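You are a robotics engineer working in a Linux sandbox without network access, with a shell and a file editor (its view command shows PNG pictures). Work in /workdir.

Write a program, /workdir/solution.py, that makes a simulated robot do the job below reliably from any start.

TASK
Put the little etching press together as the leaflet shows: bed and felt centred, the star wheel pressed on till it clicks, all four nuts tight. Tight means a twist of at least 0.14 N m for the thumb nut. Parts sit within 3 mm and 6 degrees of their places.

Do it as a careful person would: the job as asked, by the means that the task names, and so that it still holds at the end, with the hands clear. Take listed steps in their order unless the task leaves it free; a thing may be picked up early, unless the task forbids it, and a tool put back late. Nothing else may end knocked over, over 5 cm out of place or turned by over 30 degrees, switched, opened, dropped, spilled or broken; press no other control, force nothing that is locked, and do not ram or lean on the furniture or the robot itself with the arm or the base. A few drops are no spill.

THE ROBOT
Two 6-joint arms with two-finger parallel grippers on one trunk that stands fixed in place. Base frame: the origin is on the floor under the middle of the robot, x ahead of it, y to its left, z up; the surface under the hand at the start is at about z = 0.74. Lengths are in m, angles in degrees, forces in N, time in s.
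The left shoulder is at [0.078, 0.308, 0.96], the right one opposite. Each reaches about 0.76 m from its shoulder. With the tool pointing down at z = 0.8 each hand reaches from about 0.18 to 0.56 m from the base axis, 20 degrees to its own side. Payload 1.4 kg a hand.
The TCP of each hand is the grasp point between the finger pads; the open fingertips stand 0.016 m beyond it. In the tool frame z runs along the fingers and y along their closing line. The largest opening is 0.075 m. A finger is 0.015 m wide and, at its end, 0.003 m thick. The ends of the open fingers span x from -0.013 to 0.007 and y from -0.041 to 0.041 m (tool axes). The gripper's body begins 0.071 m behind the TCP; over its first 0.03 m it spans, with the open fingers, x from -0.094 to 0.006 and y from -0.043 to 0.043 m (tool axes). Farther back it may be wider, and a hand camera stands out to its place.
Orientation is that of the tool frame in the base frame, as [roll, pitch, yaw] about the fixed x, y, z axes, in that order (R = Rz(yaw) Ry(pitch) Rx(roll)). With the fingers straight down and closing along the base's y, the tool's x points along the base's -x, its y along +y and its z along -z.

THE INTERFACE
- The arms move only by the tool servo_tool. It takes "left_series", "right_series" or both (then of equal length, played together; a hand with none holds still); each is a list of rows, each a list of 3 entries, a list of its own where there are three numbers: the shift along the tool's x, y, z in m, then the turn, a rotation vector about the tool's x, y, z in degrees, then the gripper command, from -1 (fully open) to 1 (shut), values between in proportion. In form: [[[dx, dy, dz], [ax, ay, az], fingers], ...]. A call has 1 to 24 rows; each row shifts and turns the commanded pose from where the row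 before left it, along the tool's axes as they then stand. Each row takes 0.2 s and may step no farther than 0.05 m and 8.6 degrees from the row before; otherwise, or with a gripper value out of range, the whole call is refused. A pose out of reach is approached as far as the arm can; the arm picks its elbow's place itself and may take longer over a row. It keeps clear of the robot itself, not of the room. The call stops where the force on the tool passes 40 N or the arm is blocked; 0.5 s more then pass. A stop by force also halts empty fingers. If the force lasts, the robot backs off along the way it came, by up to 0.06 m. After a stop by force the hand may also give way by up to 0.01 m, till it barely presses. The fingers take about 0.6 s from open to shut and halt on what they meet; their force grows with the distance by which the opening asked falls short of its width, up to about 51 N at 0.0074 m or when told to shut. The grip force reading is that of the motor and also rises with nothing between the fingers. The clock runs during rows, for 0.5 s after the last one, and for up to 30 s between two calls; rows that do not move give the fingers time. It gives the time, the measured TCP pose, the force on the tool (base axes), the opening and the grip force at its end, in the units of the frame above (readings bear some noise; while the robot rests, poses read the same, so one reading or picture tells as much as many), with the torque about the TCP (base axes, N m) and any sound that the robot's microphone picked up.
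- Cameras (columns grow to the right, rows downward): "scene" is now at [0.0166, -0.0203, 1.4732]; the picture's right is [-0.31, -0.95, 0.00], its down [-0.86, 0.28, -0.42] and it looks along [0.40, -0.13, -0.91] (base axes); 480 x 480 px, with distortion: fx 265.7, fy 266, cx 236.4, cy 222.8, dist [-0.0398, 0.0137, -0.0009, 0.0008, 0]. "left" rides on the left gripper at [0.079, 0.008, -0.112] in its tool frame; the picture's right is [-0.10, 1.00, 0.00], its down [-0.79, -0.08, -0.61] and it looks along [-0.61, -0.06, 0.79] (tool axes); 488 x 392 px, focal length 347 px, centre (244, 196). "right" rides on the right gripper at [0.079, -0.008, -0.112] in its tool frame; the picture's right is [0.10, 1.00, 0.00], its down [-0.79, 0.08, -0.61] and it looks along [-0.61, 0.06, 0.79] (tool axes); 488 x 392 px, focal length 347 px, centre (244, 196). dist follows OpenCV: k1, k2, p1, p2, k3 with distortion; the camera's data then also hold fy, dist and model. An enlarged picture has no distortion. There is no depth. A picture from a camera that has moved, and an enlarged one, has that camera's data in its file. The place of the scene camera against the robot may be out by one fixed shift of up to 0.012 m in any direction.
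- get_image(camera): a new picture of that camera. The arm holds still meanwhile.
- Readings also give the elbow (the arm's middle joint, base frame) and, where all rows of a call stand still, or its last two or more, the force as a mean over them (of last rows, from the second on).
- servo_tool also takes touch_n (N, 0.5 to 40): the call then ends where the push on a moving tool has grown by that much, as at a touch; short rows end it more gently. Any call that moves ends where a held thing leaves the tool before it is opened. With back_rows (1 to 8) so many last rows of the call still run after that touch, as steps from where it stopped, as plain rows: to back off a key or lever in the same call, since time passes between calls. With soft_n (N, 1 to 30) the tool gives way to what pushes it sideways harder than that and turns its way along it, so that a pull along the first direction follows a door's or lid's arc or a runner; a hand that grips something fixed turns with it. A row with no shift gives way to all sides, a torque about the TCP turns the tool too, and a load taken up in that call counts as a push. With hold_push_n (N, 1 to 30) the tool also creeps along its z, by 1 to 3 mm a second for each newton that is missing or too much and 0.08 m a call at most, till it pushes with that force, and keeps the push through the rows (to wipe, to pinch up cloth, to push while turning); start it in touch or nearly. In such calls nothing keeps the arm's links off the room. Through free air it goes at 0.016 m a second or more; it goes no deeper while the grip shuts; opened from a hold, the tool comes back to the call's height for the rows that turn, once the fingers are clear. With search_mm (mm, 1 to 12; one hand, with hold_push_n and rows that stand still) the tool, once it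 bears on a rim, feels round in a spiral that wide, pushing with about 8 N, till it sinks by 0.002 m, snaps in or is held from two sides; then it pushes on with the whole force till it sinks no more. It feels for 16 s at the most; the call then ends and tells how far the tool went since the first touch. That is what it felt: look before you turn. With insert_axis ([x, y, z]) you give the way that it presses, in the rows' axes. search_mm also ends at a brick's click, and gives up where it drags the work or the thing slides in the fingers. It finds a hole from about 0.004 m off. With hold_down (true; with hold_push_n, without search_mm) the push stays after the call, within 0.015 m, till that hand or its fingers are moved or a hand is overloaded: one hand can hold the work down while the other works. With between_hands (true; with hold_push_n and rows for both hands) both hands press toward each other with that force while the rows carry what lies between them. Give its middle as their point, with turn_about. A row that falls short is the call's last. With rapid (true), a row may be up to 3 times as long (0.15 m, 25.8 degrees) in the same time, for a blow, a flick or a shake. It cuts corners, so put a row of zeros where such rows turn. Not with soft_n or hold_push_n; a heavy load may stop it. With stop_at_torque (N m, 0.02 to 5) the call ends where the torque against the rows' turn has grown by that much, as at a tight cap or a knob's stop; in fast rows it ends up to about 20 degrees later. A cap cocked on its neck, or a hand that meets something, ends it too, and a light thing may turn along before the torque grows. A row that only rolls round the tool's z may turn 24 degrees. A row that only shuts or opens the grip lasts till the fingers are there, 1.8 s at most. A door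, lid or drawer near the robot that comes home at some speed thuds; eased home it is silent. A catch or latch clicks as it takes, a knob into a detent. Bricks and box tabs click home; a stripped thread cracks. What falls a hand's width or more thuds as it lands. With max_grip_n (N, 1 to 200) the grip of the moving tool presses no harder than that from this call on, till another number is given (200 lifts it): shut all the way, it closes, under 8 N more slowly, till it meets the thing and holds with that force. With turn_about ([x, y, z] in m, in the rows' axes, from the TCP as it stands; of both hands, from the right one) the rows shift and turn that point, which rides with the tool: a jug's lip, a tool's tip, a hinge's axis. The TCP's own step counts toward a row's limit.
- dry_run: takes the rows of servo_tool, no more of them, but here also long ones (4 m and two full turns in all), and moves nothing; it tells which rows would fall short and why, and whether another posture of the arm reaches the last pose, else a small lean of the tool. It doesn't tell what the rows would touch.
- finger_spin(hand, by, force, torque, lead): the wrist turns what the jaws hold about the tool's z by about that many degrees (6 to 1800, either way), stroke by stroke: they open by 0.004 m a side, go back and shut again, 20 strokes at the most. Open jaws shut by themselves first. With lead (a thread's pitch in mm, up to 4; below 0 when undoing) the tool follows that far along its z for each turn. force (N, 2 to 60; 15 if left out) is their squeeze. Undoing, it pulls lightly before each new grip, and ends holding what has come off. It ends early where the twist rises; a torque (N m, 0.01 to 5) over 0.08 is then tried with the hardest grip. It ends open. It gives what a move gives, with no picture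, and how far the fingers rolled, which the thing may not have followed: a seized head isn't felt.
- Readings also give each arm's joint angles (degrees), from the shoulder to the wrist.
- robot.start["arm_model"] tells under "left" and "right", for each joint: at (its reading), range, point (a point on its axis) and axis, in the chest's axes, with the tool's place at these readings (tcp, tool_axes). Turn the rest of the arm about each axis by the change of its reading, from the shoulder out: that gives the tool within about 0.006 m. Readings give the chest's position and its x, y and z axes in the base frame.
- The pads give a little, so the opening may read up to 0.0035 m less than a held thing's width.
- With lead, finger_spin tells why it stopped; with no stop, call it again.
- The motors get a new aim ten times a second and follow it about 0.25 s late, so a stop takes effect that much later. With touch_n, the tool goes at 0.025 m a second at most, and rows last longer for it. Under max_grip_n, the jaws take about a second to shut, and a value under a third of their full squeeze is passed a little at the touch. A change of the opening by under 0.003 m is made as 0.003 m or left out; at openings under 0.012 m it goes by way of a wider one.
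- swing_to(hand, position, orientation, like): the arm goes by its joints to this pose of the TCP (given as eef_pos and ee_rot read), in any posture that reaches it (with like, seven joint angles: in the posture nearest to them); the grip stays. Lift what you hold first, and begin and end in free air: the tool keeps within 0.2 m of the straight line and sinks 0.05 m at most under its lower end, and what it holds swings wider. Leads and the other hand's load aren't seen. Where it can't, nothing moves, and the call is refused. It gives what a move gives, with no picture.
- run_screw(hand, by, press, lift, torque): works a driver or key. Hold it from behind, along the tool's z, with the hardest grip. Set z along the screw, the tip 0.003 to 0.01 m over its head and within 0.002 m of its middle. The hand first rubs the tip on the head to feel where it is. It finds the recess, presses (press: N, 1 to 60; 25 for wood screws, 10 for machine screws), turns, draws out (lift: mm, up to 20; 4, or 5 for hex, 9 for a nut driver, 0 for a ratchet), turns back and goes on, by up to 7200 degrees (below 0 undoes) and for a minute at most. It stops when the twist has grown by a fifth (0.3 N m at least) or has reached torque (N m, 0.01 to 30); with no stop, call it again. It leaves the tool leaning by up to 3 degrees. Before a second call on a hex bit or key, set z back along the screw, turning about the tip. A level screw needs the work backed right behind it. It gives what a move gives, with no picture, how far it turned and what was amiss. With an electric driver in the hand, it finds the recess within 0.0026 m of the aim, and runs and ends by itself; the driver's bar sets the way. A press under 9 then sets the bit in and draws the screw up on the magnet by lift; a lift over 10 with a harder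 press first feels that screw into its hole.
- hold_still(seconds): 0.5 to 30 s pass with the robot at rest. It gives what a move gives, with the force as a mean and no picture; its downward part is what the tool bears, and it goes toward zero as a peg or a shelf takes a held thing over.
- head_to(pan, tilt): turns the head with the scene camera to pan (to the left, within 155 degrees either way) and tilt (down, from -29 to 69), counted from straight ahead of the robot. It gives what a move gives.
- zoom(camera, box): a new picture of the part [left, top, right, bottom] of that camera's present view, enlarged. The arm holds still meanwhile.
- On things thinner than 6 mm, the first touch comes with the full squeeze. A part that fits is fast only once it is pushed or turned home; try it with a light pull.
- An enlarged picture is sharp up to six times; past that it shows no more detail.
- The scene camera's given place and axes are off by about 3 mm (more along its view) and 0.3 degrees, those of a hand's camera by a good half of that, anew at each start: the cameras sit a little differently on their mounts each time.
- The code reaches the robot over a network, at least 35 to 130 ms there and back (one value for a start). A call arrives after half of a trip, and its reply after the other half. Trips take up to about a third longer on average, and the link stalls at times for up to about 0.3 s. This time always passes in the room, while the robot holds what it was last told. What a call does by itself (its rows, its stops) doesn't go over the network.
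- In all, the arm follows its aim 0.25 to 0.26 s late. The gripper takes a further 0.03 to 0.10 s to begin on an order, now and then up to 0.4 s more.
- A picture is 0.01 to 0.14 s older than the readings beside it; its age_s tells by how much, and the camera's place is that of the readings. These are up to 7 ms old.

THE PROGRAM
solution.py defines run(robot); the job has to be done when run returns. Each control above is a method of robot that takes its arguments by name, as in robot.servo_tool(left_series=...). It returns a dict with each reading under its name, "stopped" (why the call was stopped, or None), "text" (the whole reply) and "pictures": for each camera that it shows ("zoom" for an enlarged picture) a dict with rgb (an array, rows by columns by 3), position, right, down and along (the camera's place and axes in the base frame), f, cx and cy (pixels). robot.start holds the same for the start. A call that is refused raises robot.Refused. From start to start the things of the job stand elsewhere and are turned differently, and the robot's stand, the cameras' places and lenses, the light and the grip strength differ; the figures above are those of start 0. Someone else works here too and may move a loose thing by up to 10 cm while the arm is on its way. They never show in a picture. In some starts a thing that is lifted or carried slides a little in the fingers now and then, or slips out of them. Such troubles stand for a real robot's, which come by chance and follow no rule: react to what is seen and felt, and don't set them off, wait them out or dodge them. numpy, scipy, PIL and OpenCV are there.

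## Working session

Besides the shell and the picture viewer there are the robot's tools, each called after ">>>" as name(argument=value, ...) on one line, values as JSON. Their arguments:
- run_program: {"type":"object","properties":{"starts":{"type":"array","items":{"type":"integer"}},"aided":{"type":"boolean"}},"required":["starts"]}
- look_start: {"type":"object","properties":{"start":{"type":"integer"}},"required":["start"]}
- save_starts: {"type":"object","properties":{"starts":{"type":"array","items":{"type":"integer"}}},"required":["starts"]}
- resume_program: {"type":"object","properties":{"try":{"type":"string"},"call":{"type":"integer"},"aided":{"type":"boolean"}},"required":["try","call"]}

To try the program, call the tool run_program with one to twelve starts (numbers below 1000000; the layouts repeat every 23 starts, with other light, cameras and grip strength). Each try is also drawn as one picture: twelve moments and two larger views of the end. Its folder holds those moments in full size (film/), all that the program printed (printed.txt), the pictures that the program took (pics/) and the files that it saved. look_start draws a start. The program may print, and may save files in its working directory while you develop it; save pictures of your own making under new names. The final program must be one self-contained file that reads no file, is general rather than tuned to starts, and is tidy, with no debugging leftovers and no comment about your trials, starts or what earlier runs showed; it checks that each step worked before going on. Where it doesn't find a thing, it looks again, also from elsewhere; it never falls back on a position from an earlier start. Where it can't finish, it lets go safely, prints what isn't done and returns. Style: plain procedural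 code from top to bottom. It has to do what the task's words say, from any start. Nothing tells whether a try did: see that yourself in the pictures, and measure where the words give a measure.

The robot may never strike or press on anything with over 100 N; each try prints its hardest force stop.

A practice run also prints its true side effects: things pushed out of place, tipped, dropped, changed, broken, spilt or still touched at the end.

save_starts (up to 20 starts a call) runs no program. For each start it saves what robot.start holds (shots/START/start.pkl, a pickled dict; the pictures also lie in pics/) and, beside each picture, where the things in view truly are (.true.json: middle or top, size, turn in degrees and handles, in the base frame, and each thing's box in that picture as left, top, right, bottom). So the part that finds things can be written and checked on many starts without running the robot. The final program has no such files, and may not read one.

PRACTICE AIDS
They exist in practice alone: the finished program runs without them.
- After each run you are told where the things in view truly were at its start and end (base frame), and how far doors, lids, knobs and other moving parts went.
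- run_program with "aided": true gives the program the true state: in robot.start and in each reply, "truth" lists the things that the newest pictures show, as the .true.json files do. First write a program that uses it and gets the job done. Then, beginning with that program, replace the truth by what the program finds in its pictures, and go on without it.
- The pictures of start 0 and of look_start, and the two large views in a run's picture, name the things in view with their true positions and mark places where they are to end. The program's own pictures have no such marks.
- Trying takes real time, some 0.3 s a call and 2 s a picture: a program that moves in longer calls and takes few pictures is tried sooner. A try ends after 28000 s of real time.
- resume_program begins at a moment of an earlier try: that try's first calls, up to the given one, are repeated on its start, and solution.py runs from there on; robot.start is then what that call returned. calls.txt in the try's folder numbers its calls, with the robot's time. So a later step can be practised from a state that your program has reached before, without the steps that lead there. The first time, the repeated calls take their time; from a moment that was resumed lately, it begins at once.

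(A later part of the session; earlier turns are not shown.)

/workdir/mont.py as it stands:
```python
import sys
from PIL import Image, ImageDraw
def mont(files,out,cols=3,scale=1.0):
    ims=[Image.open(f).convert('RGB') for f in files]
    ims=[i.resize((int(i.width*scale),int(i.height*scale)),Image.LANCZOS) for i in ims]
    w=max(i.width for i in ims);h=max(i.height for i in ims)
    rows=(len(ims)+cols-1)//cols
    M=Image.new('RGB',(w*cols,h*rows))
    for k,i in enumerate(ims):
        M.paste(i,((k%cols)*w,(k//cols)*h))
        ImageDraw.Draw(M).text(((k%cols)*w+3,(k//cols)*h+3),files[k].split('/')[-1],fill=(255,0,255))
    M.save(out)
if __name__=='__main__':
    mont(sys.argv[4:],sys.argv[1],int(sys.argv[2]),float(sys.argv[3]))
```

>>> resume_program(try="019_start0", call=32)

```text
start 0: the program crashed; ended at 334 s after 192 calls; force stops 0; side effects: ep cheek1 is still touched; picture: runs/025_start0/film.png
truly, at the start (base frame, m): press base middle [0.382, -0.159, 0.817], turned -4.0 degrees; side cheek middle [0.555, 0.17, 0.805], turned -90.0 degrees; pressure block middle [0.381, 0.218, 0.763], turned 144.0 degrees; bridge bar middle [0.475, 0.17, 0.762], turned -90.0 degrees; guide roller middle [0.4, 0.08, 0.756], turned -90.0 degrees; side cheek middle [0.555, 0.06, 0.805], turned -90.0 degrees; pressure block middle [0.295, 0.095, 0.763], turned -94.0 degrees; bridge bar middle [0.475, 0.06, 0.762], turned -90.0 degrees; guide roller middle [0.4, 0.028, 0.756], turned -90.0 degrees; long drive roller middle [0.38, -0.327, 0.764], turned -93.0 degrees; black top roller middle [0.389, -0.389, 0.764], turned -93.0 degrees; press bed middle [0.56, -0.415, 0.762], turned -93.0 degrees; press felt middle [0.476, -0.441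, 0.759], turned -93.0 degrees; star wheel middle [0.321, -0.507, 0.765], turned 99.0 degrees; thumb nut middle [0.297, 0.223, 0.756], turned 25.0 degrees; thumb nut middle [0.295, 0.171, 0.756], turned -135.0 degrees
truly, at the end (base frame, m): press base middle [0.352, -0.076, 0.817], turned -1.0 degrees; side cheek middle [0.555, 0.17, 0.805], turned -90.0 degrees; pressure block middle [0.381, 0.218, 0.763], turned 144.0 degrees; bridge bar middle [0.475, 0.17, 0.762], turned -90.0 degrees; guide roller middle [0.4, 0.08, 0.756], turned -90.0 degrees; side cheek middle [0.351, -0.116, 0.954], turned -1.0 degrees; pressure block middle [0.295, 0.095, 0.763], turned -94.0 degrees; bridge bar middle [0.475, 0.06, 0.762], turned -90.0 degrees; guide roller middle [0.4, 0.028, 0.756], turned -90.0 degrees; long drive roller middle [0.38, -0.327, 0.764], turned -93.0 degrees; black top roller middle [0.389, -0.389, 0.764], turned -93.0 degrees; press bed middle [0.56, -0.415, 0.762], turned -93.0 degrees; press felt middle [0.476, -0.441, 0.759], turned -93.0 degrees; star wheel middle [0.321, -0.507, 0.765], turned 99.0 degrees; thumb nut middle [0.297, 0.223, 0.756], turned 25.0 degrees; thumb nut middle [0.295, 0.171, 0.756], turned -135.0 degrees

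[208 t321]    slide right miss [ 1.1 -0.7 -0.  -0.3 -0.3 -0.2] F [ 3.4  0.7 -1.3]
[209 t322]    slide right miss [ 0.2 -0.2  0.2 -0.1 -0.1 -0.1] F [-0.9 -0.3 -5.3]
[210 t322]    see right base False 0.00 n0  
[210 t322]    see right cheek True 0.82 n391 s3.5 [ 1.3  1.5  0.1  0.8 -0.2  0.4] 
[211 t322]    see scene base True 0.74 n1082 s2.9 [-0.8  0.2  1.6 -0.1  0.   0. ] 
[211 t322]    see scene cheek True 0.81 n342 s2.8 [ 0.4 -1.  -0.1 -0.3  0.1 -0.3] 
[212 t324]    slide right miss [-1.4 -0.2  0.2  0.4  0.5 -0.3] F [-1.6 -1.1 -5. ]
[213 t325]    slide right miss [-1.9  0.1 -0.3  0.3  0.6 -0.2] F [ 2.1 -0.1 -2.1]
[214 t326]    slide right miss [ 0.6  2.3  1.8  0.4 -0.   0. ] F [ 0.   0.1 -3.6]
[215 t326]    slide right miss [ 1.1  1.2  0.7  0.2 -0.2  0.2] F [-2.4  0.2 -4.7]
[216 t326]    see right base False 0.00 n0  
[216 t326]    see right cheek True 0.81 n390 s1.8 [-0.1  0.5 -0.2  0.2 -0.   0.1] 
[217 t326]    see scene base True 0.74 n1109 s2.8 [-0.7  0.2  1.6 -0.1  0.   0. ] 
[217 t326]    see scene cheek True 0.80 n342 s2.4 [ 0.4 -0.9 -0.6 -0.2  0.  -0.2] 
[218 t328]    slide right miss [ 0.8  0.5 -0.  -0.1 -0.1  0.2] F [-3.8 -0.6 -5.9]
[219 t329]    slide right miss [-0.3 -0.1 -0.6 -0.1  0.   0.1] F [-3.3 -1.2 -4.3]
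[220 t330]    slide right miss [-0.7 -1.  -0.6 -0.1  0.   0. ] F [-4.  -1.2 -5.2]
[221 t331]    slide right miss [-0.6 -0.8 -0.6 -0.1 -0.   0. ] F [ 1.5  1.1 -0.9]
[221 t331] line_up miss [  -0.6   -1.1 -143.6   -0.1   -0.     0. ] 
[222 t332]   STOP servo_tool stopped in row 3 (right hand): touch
[222 t332]    slide right miss [   1.5   -0.2 -141.9   -0.    -0.5    0.1] F [-3.5 -0.4 -5. ]
[223 t332]    see right base False 0.00 n0  
[223 t332]    see right cheek True 0.81 n382 s1.0 [-0.1 -1.8  0.  -0.9 -0.   0.2] 
[223 t332] lower False drop 0.0 miss [   2.1    1.1 -139.5    0.8   -0.4   -0.1] 
[224 t334]    slide right miss [ 0.8  1.9  2.1  1.1 -0.5  0.2] F [-2.3  0.1 -5.2]
Traceback (most recent call last):
  File "solution.py", line 2378, in run
    advance(kind);save(kind)
    ~~~~~~~^^^^^^
  File "solution.py", line 2275, in advance
    insert(*fetched)
    ~~~~~~^^^^^^^^^^
  File "solution.py", line 2234, in insert
    raise Trouble(f'the {arm.load.kind} does not go in')
<run_path>.Trouble: the cheek does not go in
```

```bash
cd /workdir && grep -vE "^\S+ \S+    (slide|see)" runs/025_start0/printed.txt | cut -c1-260
```

```text
[32 t69] restored 69.5
[32 t69] next_step cheek [0, 1] [array([344., -80.,   0.]), array([ 344., -100.,    0.])] cpu27
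[43 t118] grip nut right True cost 6.7 open 22.7 hold [   0.   -0.   16. -166.   69.    0.] lean 0 
[51 t137]   STOP servo_tool stopped in row 8 (right hand): touch
[54 t139] put_down [ 372. -620.  747.    0.    0.   90.] 
[54 t139] checkpoint cheek
[54 t139] next_step cheek [0, 1] [array([344., -80.,   0.]), array([ 344., -100.,    0.])] 
[63 t162] grip base left True cost 6.0 open 18.0 hold [-78.  43.  51.  98.  98. -45.] lean 50 
[76 t180] grip base right True cost 4.0 open 9.9 hold [ 76. -35.  56.   0. 180.   0.] lean 0 
[77 t182] together n 8 None [(array([-2.7, -4.1, 11. , -1.4,  1.2, -0.5]), array([  1.8,  -5.2, -12.5])), (array([-2.7, -3.9, 11.9, -1.1,  0.6,  0.1]), array([ -1.3,   3.4, -17.1]))] 
[78 t183] together n 5 None [(array([-5.2, -0.6, -0.4, -0.8,  1.6, -0.6]), array([  1.1,  -3.6, -11.7])), (array([-4.9, -1.7, -2.1, -0.4,  0.9, -0. ]), array([  0.8,   2.3, -16.8]))] 
[79 t186] together n 13 None [(array([ 0.9, -2.2,  0.3, -0.8,  0.1,  0.7]), array([  1.8,  -5.1, -10.8])), (array([ 2. , -0.1, -0.1,  0.3,  0. ,  1. ]), array([ -0.3,   2.2, -15.2]))] 
[80 t188] together n 4 None [(array([-0.5, -0.2, -1. ,  0.1,  0.4,  0.2]), array([ 2.5, -4.8, -9.7])), (array([-0.1,  0.3, -2.7,  0.6,  0.1,  0.8]), array([ -7.1,   0.8, -15.6]))] 
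[81 t190] together n 10 None [(array([ 2.7, -1.8,  1.2, -0.4, -0.1,  0.9]), array([-5.1, 19.8, 24.8])), (array([-1.2, -2.8,  0.5, -0. ,  0.5,  0.8]), array([5.9, 2.9, 7. ]))] 
[87 t197] haul miss [ 0.9 -4.1  0.  -0.  -0.   0.5] cpu3
[87 t197] checkpoint cheek
[87 t197] next_step cheek [1, 0] [] 
[98 t223] grip cheek right True cost 2.8 open 32.3 hold [-23.   7. 109. 104. 104. -38.] lean 41 
[115 t241] line_up miss [   0.4   -0.4 -142.5   -0.2   -0.1   -0. ] cpu3
[116 t245]   STOP servo_tool stopped in row 3 (right hand): touch
[117 t245] lower False drop 0.0 miss [   0.7   -1.6 -140.1   -0.6   -0.2   -0.5] 
[138 t263] line_up miss [   0.     1.  -143.1    0.2   -0.1    0.2] 
[139 t264]   STOP servo_tool stopped in row 3 (right hand): touch
[140 t264] lower False drop 0.0 miss [   0.5    0.3 -140.2    0.4   -0.2   -0.4] 
[161 t281] line_up miss [  -0.9   -0.1 -144.6    0.1    0.     0.5] 
[162 t282]   STOP servo_tool stopped in row 3 (right hand): touch
[163 t282] lower False drop 0.0 miss [   0.7   -0.4 -140.6    0.     0.1   -0.4] 
[185 t301] line_up miss [   0.6    0.3 -143.     0.    -0.    -0. ] 
[186 t303]   STOP servo_tool stopped in row 6 (right hand): touch
[189 t305]   STOP servo_tool stopped in row 3 (right hand): touch
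[193 t308]   STOP servo_tool stopped in row 3 (right hand): touch
[197 t312]   STOP servo_tool stopped in row 3 (right hand): touch
[199 t313] lower False drop 0.0 miss [   0.6   -0.3 -124.9   -0.1   -0.3   -0.1] 
[221 t331] line_up miss [  -0.6   -1.1 -143.6   -0.1   -0.     0. ] 
[222 t332]   STOP servo_tool stopped in row 3 (right hand): touch
[223 t332] lower False drop 0.0 miss [   2.1    1.1 -139.5    0.8   -0.4   -0.1] 
Traceback (most recent call last):
  File "solution.py", line 2378, in run
    advance(kind);save(kind)
    ~~~~~~~^^^^^^
  File "solution.py", line 2275, in advance
    insert(*fetched)
    ~~~~~~^^^^^^^^^^
  File "solution.py", line 2234, in insert
    raise Trouble(f'the {arm.load.kind} does not go in')
<run_path>.Trouble: the cheek does not go in
```

```bash
cd /workdir && sed -n '/^\[98 t/,/^\[118 t/p;/^\[185 t/,/^\[200 t/p' runs/025_start0/printed.txt | cut -c1-150; ls runs/025_start0/v_0{1[01],19}*; python3 mont.py /tmp/m.png 4 0.62 $(ls runs/025_start0/v_0{10,11,19}* | head -12)
```

```text
[98 t223] grip cheek right True cost 2.8 open 32.3 hold [-23.   7. 109. 104. 104. -38.] lean 41 
[99 t225]    slide right miss [ 4.8  3.2 10.8  1.  -1.5 -0.1] F [-2.5 -2.  -5.6]
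[100 t225]    see right cheek True 0.81 n417 s1.2 [-0.4  1.  -0.1 -0.2 -0.3  0.3] 
[103 t234]    see right base True 0.76 n14 s0.5 [-0.3 -0.7 -0.4 -0.1  0.1  0. ] 
[103 t234]    see right cheek True 0.83 n399 s1.6 [ 0.7  1.5 -5.1  1.2 -0.4  0.6] 
[104 t235]    slide right miss [ 0.7  0.4 -0.9 -0.1  0.6 -0.3] F [-0.8  0.  -2.8]
[105 t236]    slide right miss [-0.5 -1.9 -0.5 -0.1  0.6 -0.6] F [-2.5 -1.  -4.1]
[106 t237]    slide right miss [-2.  -0.4 -0.4 -0.2  0.4 -0.2] F [ 0.6 -0.2 -3.4]
[107 t238]    slide right miss [ 0.2 -0.1 -0.4  0.  -0.4  0.1] F [-2.3  0.5 -4.6]
[108 t238]    see right base False 0.00 n0  
[108 t238]    see right cheek True 0.82 n399 s0.4 [-0.   0.2 -0.1  0.   0.  -0. ] 
[109 t238]    see scene base True 0.76 n1080 s4.3 [-1.7  0.1  3.5 -0.3  0.1  0.1] 
[109 t238]    see scene cheek True 0.82 n317 s0.8 [-1.3 -3.5  0.6 -1.  -0.1 -0.9] 
[110 t240]    slide right miss [ 1.1  0.5 -0.   0.4 -0.5  0.9] F [-1.1  0.7 -3.3]
[111 t241]    slide right miss [ 0.3  0.4  0.1  0.1 -0.   0. ] F [-2.6  0.4 -3.4]
[112 t241]    see right base True 0.77 n15 s0.6 [ 0.1  2.9  0.   0.   0.  -0.9] 
[112 t241]    see right cheek True 0.82 n401 s0.7 [ 0.8  3.4 -0.1  1.   0.1  0.8] 
[113 t241]    see scene base True 0.76 n1030 s4.4 [-1.9 -2.4  3.3 -0.3  0.1  0.9] 
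[113 t241]    see scene cheek True 0.82 n327 s0.7 [-1.8 -2.6  0.5 -0.8  0.  -0.8] 
[114 t241]    see right base True 0.73 n15 s1.0 [-0.6  5.   0.1  0.   0.  -1.2] 
[114 t241]    see right cheek True 0.81 n401 s0.6 [ 1.4  2.4  0.   0.7 -0.1  0.7] 
[115 t241]    see scene base True 0.76 n1029 s3.9 [-1.1 -4.4  3.  -0.2  0.1  1.2] 
[115 t241]    see scene cheek True 0.82 n323 s0.7 [-1.5 -2.6  0.3 -0.8  0.  -0.7] 
[115 t241] line_up miss [   0.4   -0.4 -142.5   -0.2   -0.1   -0. ] cpu3
[116 t245]   STOP servo_tool stopped in row 3 (right hand): touch
[116 t245]    slide right miss [   1.9    0.8 -142.1   -0.4   -0.5    0. ] F [-3.3  0.4 -3.6]
[117 t245]    see right base True 0.75 n14 s0.9 [-0.7 -0.5 -0.3 -0.   0.1  0. ] 
[117 t245]    see right cheek True 0.80 n396 s2.0 [ 1.6  1.4  0.2  0.  -0.2  0.6] 
[117 t245] lower False drop 0.0 miss [   0.7   -1.6 -140.1   -0.6   -0.2   -0.5] 
[118 t246]    slide right miss [-0.7  2.   0.2  0.6  0.3 -0.4] F [-2.8 -1.6 -4.9]
[185 t301]    slide right miss [ 0.6  0.3  0.   0.  -0.  -0. ] F [-1.6 -0.3 -3.3]
[185 t301] line_up miss [   0.6    0.3 -143.     0.    -0.    -0. ] 
[186 t303]   STOP servo_tool stopped in row 6 (right hand): touch
[186 t303]    slide right miss [   0.8   -0.5 -125.5   -0.1   -0.2    0.1] F [-3.3 -0.2 -3.1]
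[187 t303]    see right base False 0.00 n0  
[187 t303]    see right cheek True 0.80 n379 s1.1 [ 0.9  0.7  0.2  0.  -0.3  0.6] 
[188 t304]    slide right miss [-0.1 -0.2 -0.5 -0.1  0.1 -0.3] F [-3.3  0.7 -5.4]
[189 t305]   STOP servo_tool stopped in row 3 (right hand): touch
[189 t305]    slide right miss [   0.5   -0.4 -126.6   -0.1   -0.1   -0.3] F [-4.2  0.1 -4.3]
[190 t305]    see right base False 0.00 n0  
[190 t305]    see right cheek True 0.80 n379 s0.3 [ 0.1  0.6 -0.1  0.2 -0.   0. ] 
[191 t306]    slide right miss [ 0.2 -0.   1.2 -0.   0.  -0.3] F [-1.7  2.  -5.9]
[192 t307]    slide right miss [ 0.4 -0.1  0.6  0.   0.1 -0.2] F [ 1.2  0.7 -4.2]
[193 t308]   STOP servo_tool stopped in row 3 (right hand): touch
[193 t308]    slide right miss [   1.2   -0.5 -125.8   -0.1    0.3   -0.1] F [-3.1  1.1 -4.9]
[194 t308]    see right base False 0.00 n0  
[194 t308]    see right cheek True 0.79 n380 s0.3 [-0.   0.5 -0.1  0.2 -0.   0.1] 
[195 t309]    slide right miss [-0.8  0.  -1.1  0.1  0.3 -0.1] F [-3.1 -0.2 -5.2]
[196 t310]    slide right miss [-1.1 -0.1 -0.4  0.2 -0.  -0.1] F [-3.5 -0.3 -3.6]
[197 t312]   STOP servo_tool stopped in row 3 (right hand): touch
[197 t312]    slide right miss [  -0.4   -0.1 -125.7    0.1   -0.4    0.1] F [-2.3 -0.8 -4. ]
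[198 t312]    see right base False 0.00 n0  
[198 t312]    see right cheek True 0.82 n381 s0.6 [ 0.1  1.2 -0.1  0.6 -0.   0.1] 
[199 t313]    slide right miss [-0.  -0.2  0.3 -0.1 -0.3 -0.1] F [-3.4  0.7 -5.3]
[199 t313] lower False drop 0.0 miss [   0.6   -0.3 -124.9   -0.1   -0.3   -0.1] 
[200 t314]    slide right miss [ 0.9  3.9  3.4  1.4 -0.3  0.4] F [ 0.1  0.2 -5.1]
runs/025_start0/v_0100_right_cheek.jpg
runs/025_start0/v_0103_right_cheek.jpg
runs/025_start0/v_0108_right_cheek.jpg
runs/025_start0/v_0109_scene_cheek.jpg
runs/025_start0/v_0112_right_cheek.jpg
runs/025_start0/v_0113_scene_cheek.jpg
runs/025_start0/v_0114_right_cheek.jpg
runs/025_start0/v_0115_scene_cheek.jpg
runs/025_start0/v_0117_right_cheek.jpg
runs/025_start0/v_0190_right_cheek.jpg
runs/025_start0/v_0194_right_cheek.jpg
runs/025_start0/v_0198_right_cheek.jpg
```

View /tmp/m.png

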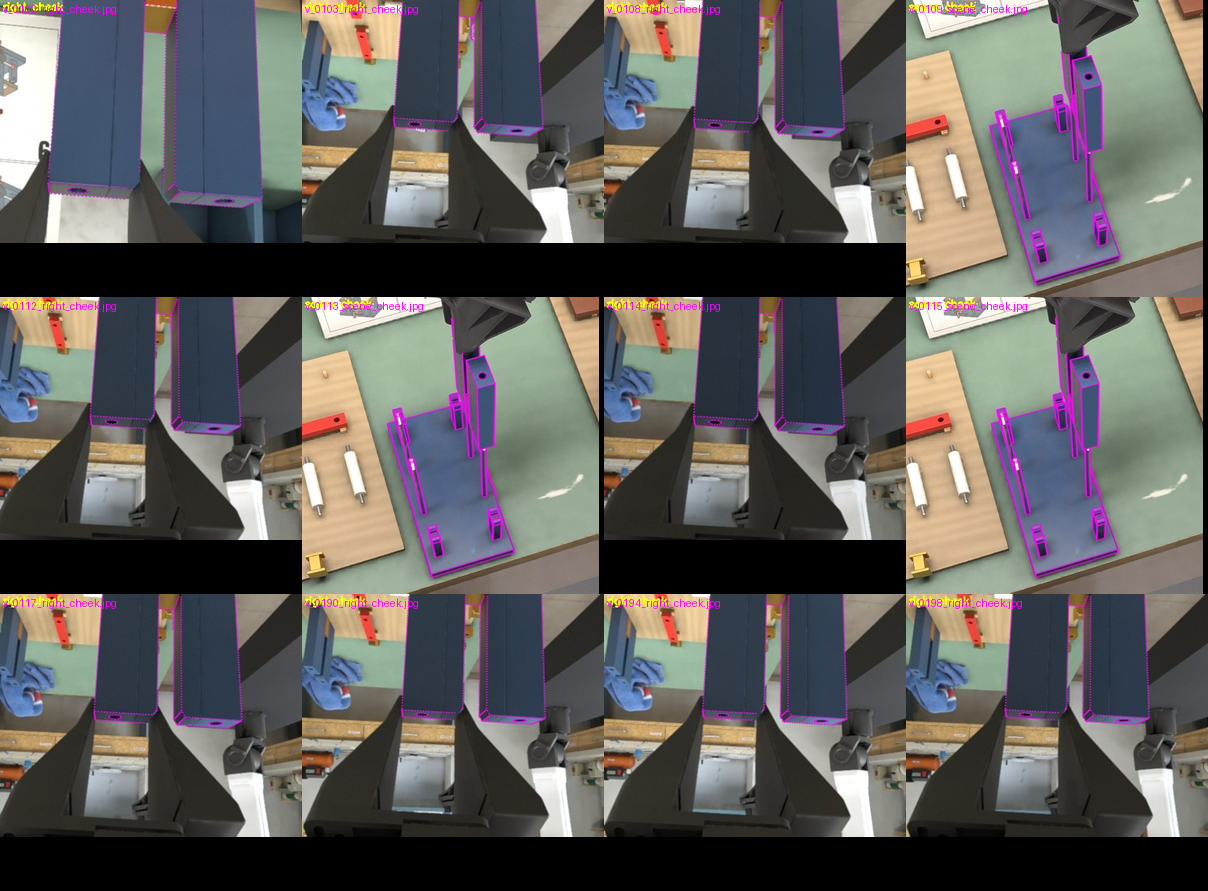

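```bash
cd /workdir && cat dev/x_fine.py; ls runs/014_start0 runs/015_start0 | head -30; tail -60 runs/015_start0/printed.txt | cut -c1-170
```

```text
def run(robot):
    wake(robot);world.table=np.zeros((1,3))
    out=[]
    for arm,p in zip(world.arms,((400,150,950,-25,25),(380,-250,930,10,0))):
        travel(arm,shift(p[:3])@pointing(*p[3:]))
    u=[solve(a,a.aim) for a in world.arms]
    def go(j,d,rows=1):
        for v in u: v[j]+=d
        servo([(a,[forward(a,v)]*rows) for a,v in zip(world.arms,u)])
        out.append([[solve(a,a.aim),a.read.copy()] for a in world.arms])
    for k in range(8): go(0,0.01*(-1)**k,4)
    for j,d in ((0,.08),(1,.12),(2,.12),(3,.25),(4,.25)):
        for s in [1]*7+[-1]*12+[1]*7: go(j,s*d)
    pickle.dump(np.array(out),open('fine.pkl','wb'))
runs/014_start0:
calls.txt
ck_0023.pkl
film
film.png
pics
printed.txt
solution.py
v_0026_right_nut.jpg
v_0028_right_nut.jpg

runs/015_start0:
calls.txt
ck_0069.pkl
ck_0074.pkl
film
film.png
pics
printed.txt
solution.py
v_0026_right_nut.jpg
v_0034_right_nut.jpg
v_0036_right_nut.jpg
v_0043_right_nut.jpg
v_0047_right_nut.jpg
v_0048_scene_nut.jpg
v_0053_right_nut.jpg
v_0054_scene_nut.jpg
v_0059_right_nut.jpg
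v_0060_scene_nut.jpg
[59 t108]    see right base True 0.72 n1049 s2.1 [ 0.8 -0.4  1.4 -0.  -0.1 -0. ] [-5.3  0.7  3.1]
[59 t108]    see right nut True 0.70 n118 s1.0 [-0.3  0.5 -1.   0.  -0.1  0.1] [  51.  -362.9  149.7]
[60 t108]    see scene base True 0.71 n915 s1.9 [-1.   0.4  1.9  0.  -0.1  0. ] [-5.3  0.9  3.1]
[60 t108]    see scene nut False 0.00 n0  [  51.  -362.7  149.7]
[61 t110]    slide right miss [-0.  -1.3  0.4 -0.5  0.1 -0.4] F [-0.1 -0.7 -0.4]
[62 t111]    slide right miss [-1.4 -0.5 -1.6 -0.1  0.3 -0.3] F [-2.4 -1.6 -0.7]
[63 t112]    slide right miss [-0.7 -0.  -0.   0.2  0.   0.1] F [-2.1 -1.6 -0.8]
[64 t112]    see right base True 0.73 n1069 s2.0 [-0.8  0.3  0.2 -0.   0.1  0.1] [-5.3  0.9  3.2]
[64 t112]    see right nut True 0.73 n118 s1.0 [-0.3  0.5 -1.1  0.1 -0.  -0. ] [  52.3 -363.9  151.5]
[65 t112]    see scene base True 0.72 n930 s1.8 [-0.9  0.4  1.7  0.  -0.1  0. ] [-5.3  1.1  3.2]
[65 t112]    see scene nut False 0.00 n0  [  52.2 -363.7  151.5]
[66 t114]    slide right miss [ 1.   1.4  1.3  0.4 -0.2  0.3] F [2.4 1.6 0.2]
[67 t114]    slide right miss [ 0.4 -0.1  0.   0.3 -0.1  0.1] F [-0.3 -0.2 -2. ]
[68 t114]    see right base True 0.72 n1059 s1.8 [ 0.1  0.4  0.6 -0.  -0.   0.1] [-5.4  1.1  3.3]
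[68 t114]    see right nut True 0.73 n118 s1.0 [-0.2  0.4 -0.9  0.1  0.  -0. ] [  51.1 -363.1  151.7]
[69 t114]    see scene base True 0.71 n925 s1.3 [-0.6  0.3  1.1  0.  -0.1 -0. ] [-5.3  1.2  3.3]
[69 t114]    see scene nut False 0.00 n0  [  51.1 -363.   151.7]
[69 t114] checkpoint 
[70 t118]    slide right miss [ 0.4  0.5 -2.1 -0.1  0.3  0.1] F [ 0.  -0.7  0.6]
[70 t118] None [ 0.23  0.5   5.86 -0.11  0.28  0.13]
[71 t118]    see right base True 0.72 n1081 s1.6 [-0.6 -0.1 -0.3 -0.   0.1  0. ] [-5.4  1.3  3.3]
[71 t118]    see right nut True 0.73 n114 s0.8 [-0.2  0.4 -0.8  0.  -0.  -0.1] [  51.5 -363.5  143. ]
[72 t118]    see scene base True 0.72 n899 s1.3 [-0.6  0.3  1.1  0.  -0.  -0. ] [-5.4  1.3  3.3]
[72 t118]    see scene nut False 0.00 n0  [  51.5 -363.4  143. ]
[72 t118] [-0.4  -0.05  5.86 -0.15  0.37  0.17]
[74 t120]    see right nut False 0.27 n213 s5.8 [ 1.2  7.6 -4.2  4.9  0.3 -1.4] [  51.5 -363.4  143. ]
[74 t120] [-0.4  -0.05  5.86 -0.15  0.37  0.17]
[74 t120] checkpoint 
[75 t123]   STOP finger_spin the jaws are shut, and hold nothing
[75 t123] ean force: [1.46, 1.43, -0.05]
right_torque: [-0.04, 0.01, -0.01]
right_opening: 0.0
right_grasp_force: 15.7
right_joint angles: [30.8, 7.6, 0.0, 112.2, 56.9, 96.2, -83.0]
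right_elbow: [0.1068, -0.272, 1.2217]
chest position: [0.0001, 0.0001, 0.9598]
chest axes: [[1.0, 0.0, 0.0], [0.0, 1.0, 0.0], [0.0, 0.0, 1.0]]
head pan, tilt: [-17.9, 65.0]
fingers rolled: 0.0
strokes: 0
stopped: the jaws are shut, and hold nothing
[76 t123]    see right base True 0.73 n661 s3.3 [ 0.7  0.8  0.9  0.  -0.2  0.1] [-5.5  1.3  3.4]
[76 t123]    see right nut False 0.38 n61 s4.0 [ 6.7  1.5  5.  -0.   1.3 -1.2] [  51.4 -363.5  143. ]
[76 t123] [-0.43  0.05  5.99 -0.16  0.34  0.18]
[77 t126]   STOP finger_spin the jaws are shut, and hold nothing
[77 t126] ean force: [1.62, 1.25, -0.51]
right_torque: [-0.02, 0.02, -0.04]
right_opening: 0.0
right_grasp_force: 15.8
right_joint angles: [30.8, 7.5, 0.0, 112.2, 56.8, 96.2, -83.0]
right_elbow: [0.1068, -0.272, 1.2217]
chest position: [0.0001, 0.0001, 0.9598]
chest axes: [[1.0, 0.0, 0.0], [0.0, 1.0, 0.0], [0.0, 0.0, 1.0]]
head pan, tilt: [-17.9, 65.0]
fingers rolled: 0.0
strokes: 0
stopped: the jaws are shut, and hold nothing
[78 t126]    see right base True 0.74 n661 s2.1 [-0.   0.   0.2 -0.1 -0.1  0. ] [-5.5  1.3  3.4]
[78 t126]    see right nut False 0.37 n71 s3.8 [ 6.5 -0.5 -1.5 -0.1  7.1  4.4] [  51.4 -363.6  143. ]
[78 t126] [-0.47  0.08  6.03 -0.17  0.33  0.19]
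```

```bash
cd /workdir && ls && wc -l src/*.py && ls dev runs && cat dev/aid.py dev/x_go.py dev/ck.py build.py
```

```text
build.py
dev
mont.py
pics
runs
shots
solution.py
src
start0
   214 src/10_geometry.py
   112 src/20_parts.py
    63 src/30_arm.py
   178 src/40_filter.py
   230 src/50_vision.py
   321 src/55_find.py
   221 src/60_motion.py
   138 src/65_survey.py
   214 src/70_grasp.py
   175 src/72_stance.py
   146 src/75_skills.py
   147 src/80_base.py
   117 src/85_seat.py
  2276 total
dev:
__pycache__
aid.py
basic.py
cal1.py
cal2.py
cal3.py
cal4.py
cal5.py
ck.py
col.py
col2.py
det.py
det2.py
geo1.py
geo2.py
insp.py
kin0.py
lib.py
off.py
pfit.py
plan.py
plan2.py
resume.txt
stop.txt
t.py
vis0.py
x_base.py
x_cal.py
x_capture.py
x_dry.py
x_fine.py
x_go.py
x_inspect.py
x_nut.py

runs:
002_start1
003_start0
004_start0
005_start0
006_start0
006_start11
006_start7
007_start19
007_start5
008_start0
009_start0
009_start10
009_start12
009_start13
009_start14
009_start16
009_start3
009_start7
010_start0
010_start12
011_start12
012_start3
012_start7
013_start3
014_start0
015_start0
016_start0
017_start0
018_start0
019_start0
020_start0
021_start0
022_start0
023_start0
024_start0
025_start0
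import pickle,time,os,sys
np.set_printoptions(precision=2,suppress=True,linewidth=200)
NAMES={'press base':'base','side cheek':'cheek','guide roller':'guide','long drive roller':'drive','star wheel':'wheel','press bed':'bed','press felt':'felt','black top roller':'top','pressure block':'block','bridge bar':'bridge','thumb nut':'nut'}
def draw(view,shape,T,things=(),k=1.0,img=None,col=(255,0,255)):
    if img is None: img=cv2.resize(view.rgb,None,fx=k,fy=k,interpolation=cv2.INTER_CUBIC)
    for u,v in edge_samples(shape,T,view,where(view.camera),things).uv*k-0.5: cv2.circle(img,(int(u*16),int(v*16)),8,col,-1,cv2.LINE_AA,4)
    return img
def sheet(ims,f,cols=2):
    h=max(i.shape[0] for i in ims);w=max(i.shape[1] for i in ims);M=np.zeros((h*((len(ims)+cols-1)//cols),w*cols,3),np.uint8)
    for k,i in enumerate(ims): M[k//cols*h:k//cols*h+i.shape[0],k%cols*w:k%cols*w+i.shape[1]]=i
    cv2.imwrite(f,M[...,::-1])

# ---- development logging
world.shots=[];world.calls=0
def log(*a):
    print(f"[{world.calls} t{world.now:.0f}]",*a,flush=True)
world.now=0;world.truth={}
class Spy:
    def __init__(s,r): s.r=r;s.start=r.start;s.Refused=r.Refused
    def __getattr__(s,n):
        def f(**k):
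            r=getattr(s.r,n)(**k);world.calls+=1;world.now=r.get('time',world.now)
            for t in r.get('truth') or []: world.truth[t['name'],t.get('id',tuple(np.round(t['centre'],2)))]=t
            if r.get('truth'): world.newest=r['truth']
            if r.get('stopped'): log('  STOP',n,r['stopped'].split('; the commanded')[0].replace('the force on the tool changed by as much as was asked','touch'))
            keys=('right joints allow','left joints allow','time:','left_','right_','chest','head pan','stopped')
            extra=[l for l in r['text'].split('\n') if l.strip() and not l.startswith(keys)]
            if n!='zoom' and extra: log('  TEXT',n,' | '.join(extra)[:400])
            return r
        return f
def snap(view,name,parts=None,k=None):
    img=None;k=k or 1.0
    img=cv2.resize(view.rgb,None,fx=k,fy=k,interpolation=cv2.INTER_CUBIC)
    for p in parts or [p for p in world.parts if p.found]:
        if (apply(inverse(where(view.camera))@where(p),p.shape.corners)[:,2]>20).all(): draw(view,p.shape,where(p),screens(p,view),k,img)
    cv2.putText(img,name,(4,16),0,.55,(255,255,0),2)
    cv2.imwrite(f'v_{world.calls:04d}_{name.replace(" ","_")}.jpg',img[...,::-1],[1,88])
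def off_truth(p):
    c=spot(where(p),(p.shape.low+p.shape.high)/2);ts=[t for t in getattr(world,'newest',[]) if NAMES.get(t['name'])==p.kind]
    if not ts: return ''
    return min((c-np.array(t['centre'])*1000 for t in ts),key=norm).round(1)
if 'sight' in globals() and __name__!='off' and 'lib' not in sys.modules:
    _sight=sight
    def sight(part,view,*a,**k):
        before=where(part);ok=_sight(part,view,*a,**k);f=part.last
        log('   see',view.camera.name,part.kind,ok,f'{f.score:.2f} n{f.amount:.0f}',f's{f.surprise:.1f} {f.step.round(1)}' if f.score else '',off_truth(part))
        return ok
    _look=look
    def look(camera,parts,*a,**k):
        r=_look(camera,parts,*a,**k);snap(world.view,camera.name+' '+parts[-1].kind,parts);return r
    _slide=slide
    def slide(arm,goal,*a,**k):
        r=_slide(arm,goal,*a,**k);log('   slide',arm.name,'miss',between(arm.tool,goal).round(1),'F',arm.force);return r

class Pk(pickle.Pickler):
    def persistent_id(s,o):
        if o is Record: return 'R'
        if isinstance(o,Spy): return 'robot'
        if o is getattr(world,'view',0) or o is getattr(world,'overview',0): return 'none'
        for k,v in SHAPES.items():
            if o is v: return k
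    def reducer_override(s,o):
        if isinstance(o,Record): return (Record,(),o.__dict__)
        return NotImplemented
class Up(pickle.Unpickler):
    def persistent_load(s,k): return Record if k=='R' else None if k in('robot','none') else SHAPES[k]
def save(name=''):
    with open(f'ck_{world.calls:04d}.pkl','wb') as f: Pk(f).dump(world.__dict__)
    log('checkpoint',name)
def restore(robot):
    if not os.path.exists('/workdir/dev/resume.txt') or robot.start['time']==0: return False
    t,n=open('/workdir/dev/resume.txt').read().split()
    world.__dict__.update(Up(open(f'/workdir/runs/{t}/ck_{int(n):04d}.pkl','rb')).load());world.robot=Spy(robot);world.calls0=world.calls
    log('restored',robot.start['time']);return True
def traced(name,show=None):
    f=globals()[name]
    def g(*a,**k):
        t0=time.process_time();r=f(*a,**k)
        log(name,show(r,*a,**k) if show else r,f'cpu{time.process_time()-t0:.0f}' if time.process_time()-t0>3 else '');return r
    globals()[name]=g
def P6(T): return between(np.eye(4),T).round(0)
if 'sight' in globals() and __name__!='off' and 'lib' not in sys.modules:
    traced('next_step',lambda r,k:f'{k} {r[0]} {[P6(T)[[0,1,5]] for T in r[1][:2]]}')
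    traced('grip',lambda r,p,c:f'{p.kind} {c.arm.name} {r} cost {c.cost:.1f} open {c.arm.opening:.1f} hold {P6(c.hold)} lean {angle_between(c.arm.tool[:3,2],-Z):.0f}')
    traced('lower',lambda r,a,p:f'{r} drop {p.drop} miss {seat_miss(a.load,p.seat).round(1)}')
    traced('line_up',lambda r,a,s,*h:f'miss {seat_miss(a.load,s).round(1)}')
    traced('together',lambda r,A,H,p,*k:f'n {len(p)} {r} '+str([(between(a.tool,p[-1]@h).round(1),a.force) for a,h in zip(A,H)]))
    traced('haul',lambda r,c,p:f'miss {between(where(world.base),p[-1]).round(1)}')
    traced('put_down',lambda r,a,T:f'{P6(T)}')
    traced('release',lambda r,a,p,n:f'{n} '+str([(q.kind,seat_miss(q,SEATS[q.kind][q.number]).round(1)) for q in mounted()][-1:]))
def run(robot):
    if not restore(robot):
        wake(Spy(robot));get_ready();log(world.red,[spot(b.T) for b in world.boards],[p.kind for p in missing()]);save()
    for kind in SEATS:
        if kind==os.environ.get('STOP',open('/workdir/dev/stop.txt').read().strip()): break
        for _ in range(8):
            if not open_seats(kind): break
            advance(kind);save(kind)
from off import *
def ck(run,n):
    import glob
    d=glob.glob(f'/workdir/runs/{run}*')[0]
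    world.__dict__.update(Up(open(f'{d}/ck_{int(n):04d}.pkl','rb')).load())
import sys,glob,re
src=''.join(open(f).read() for f in sorted(glob.glob('/workdir/src/*.py')))
open('/workdir/dev/lib.py','w').write(src)
if len(sys.argv)>1:
    src+='\n\nimport sys;sys.path.insert(0,"/workdir/dev")\n'+open('/workdir/dev/aid.py').read()+'\n'+open(sys.argv[1]).read()
open('/workdir/solution.py','w').write(src)
print(len(src.split('\n')),'lines')
```

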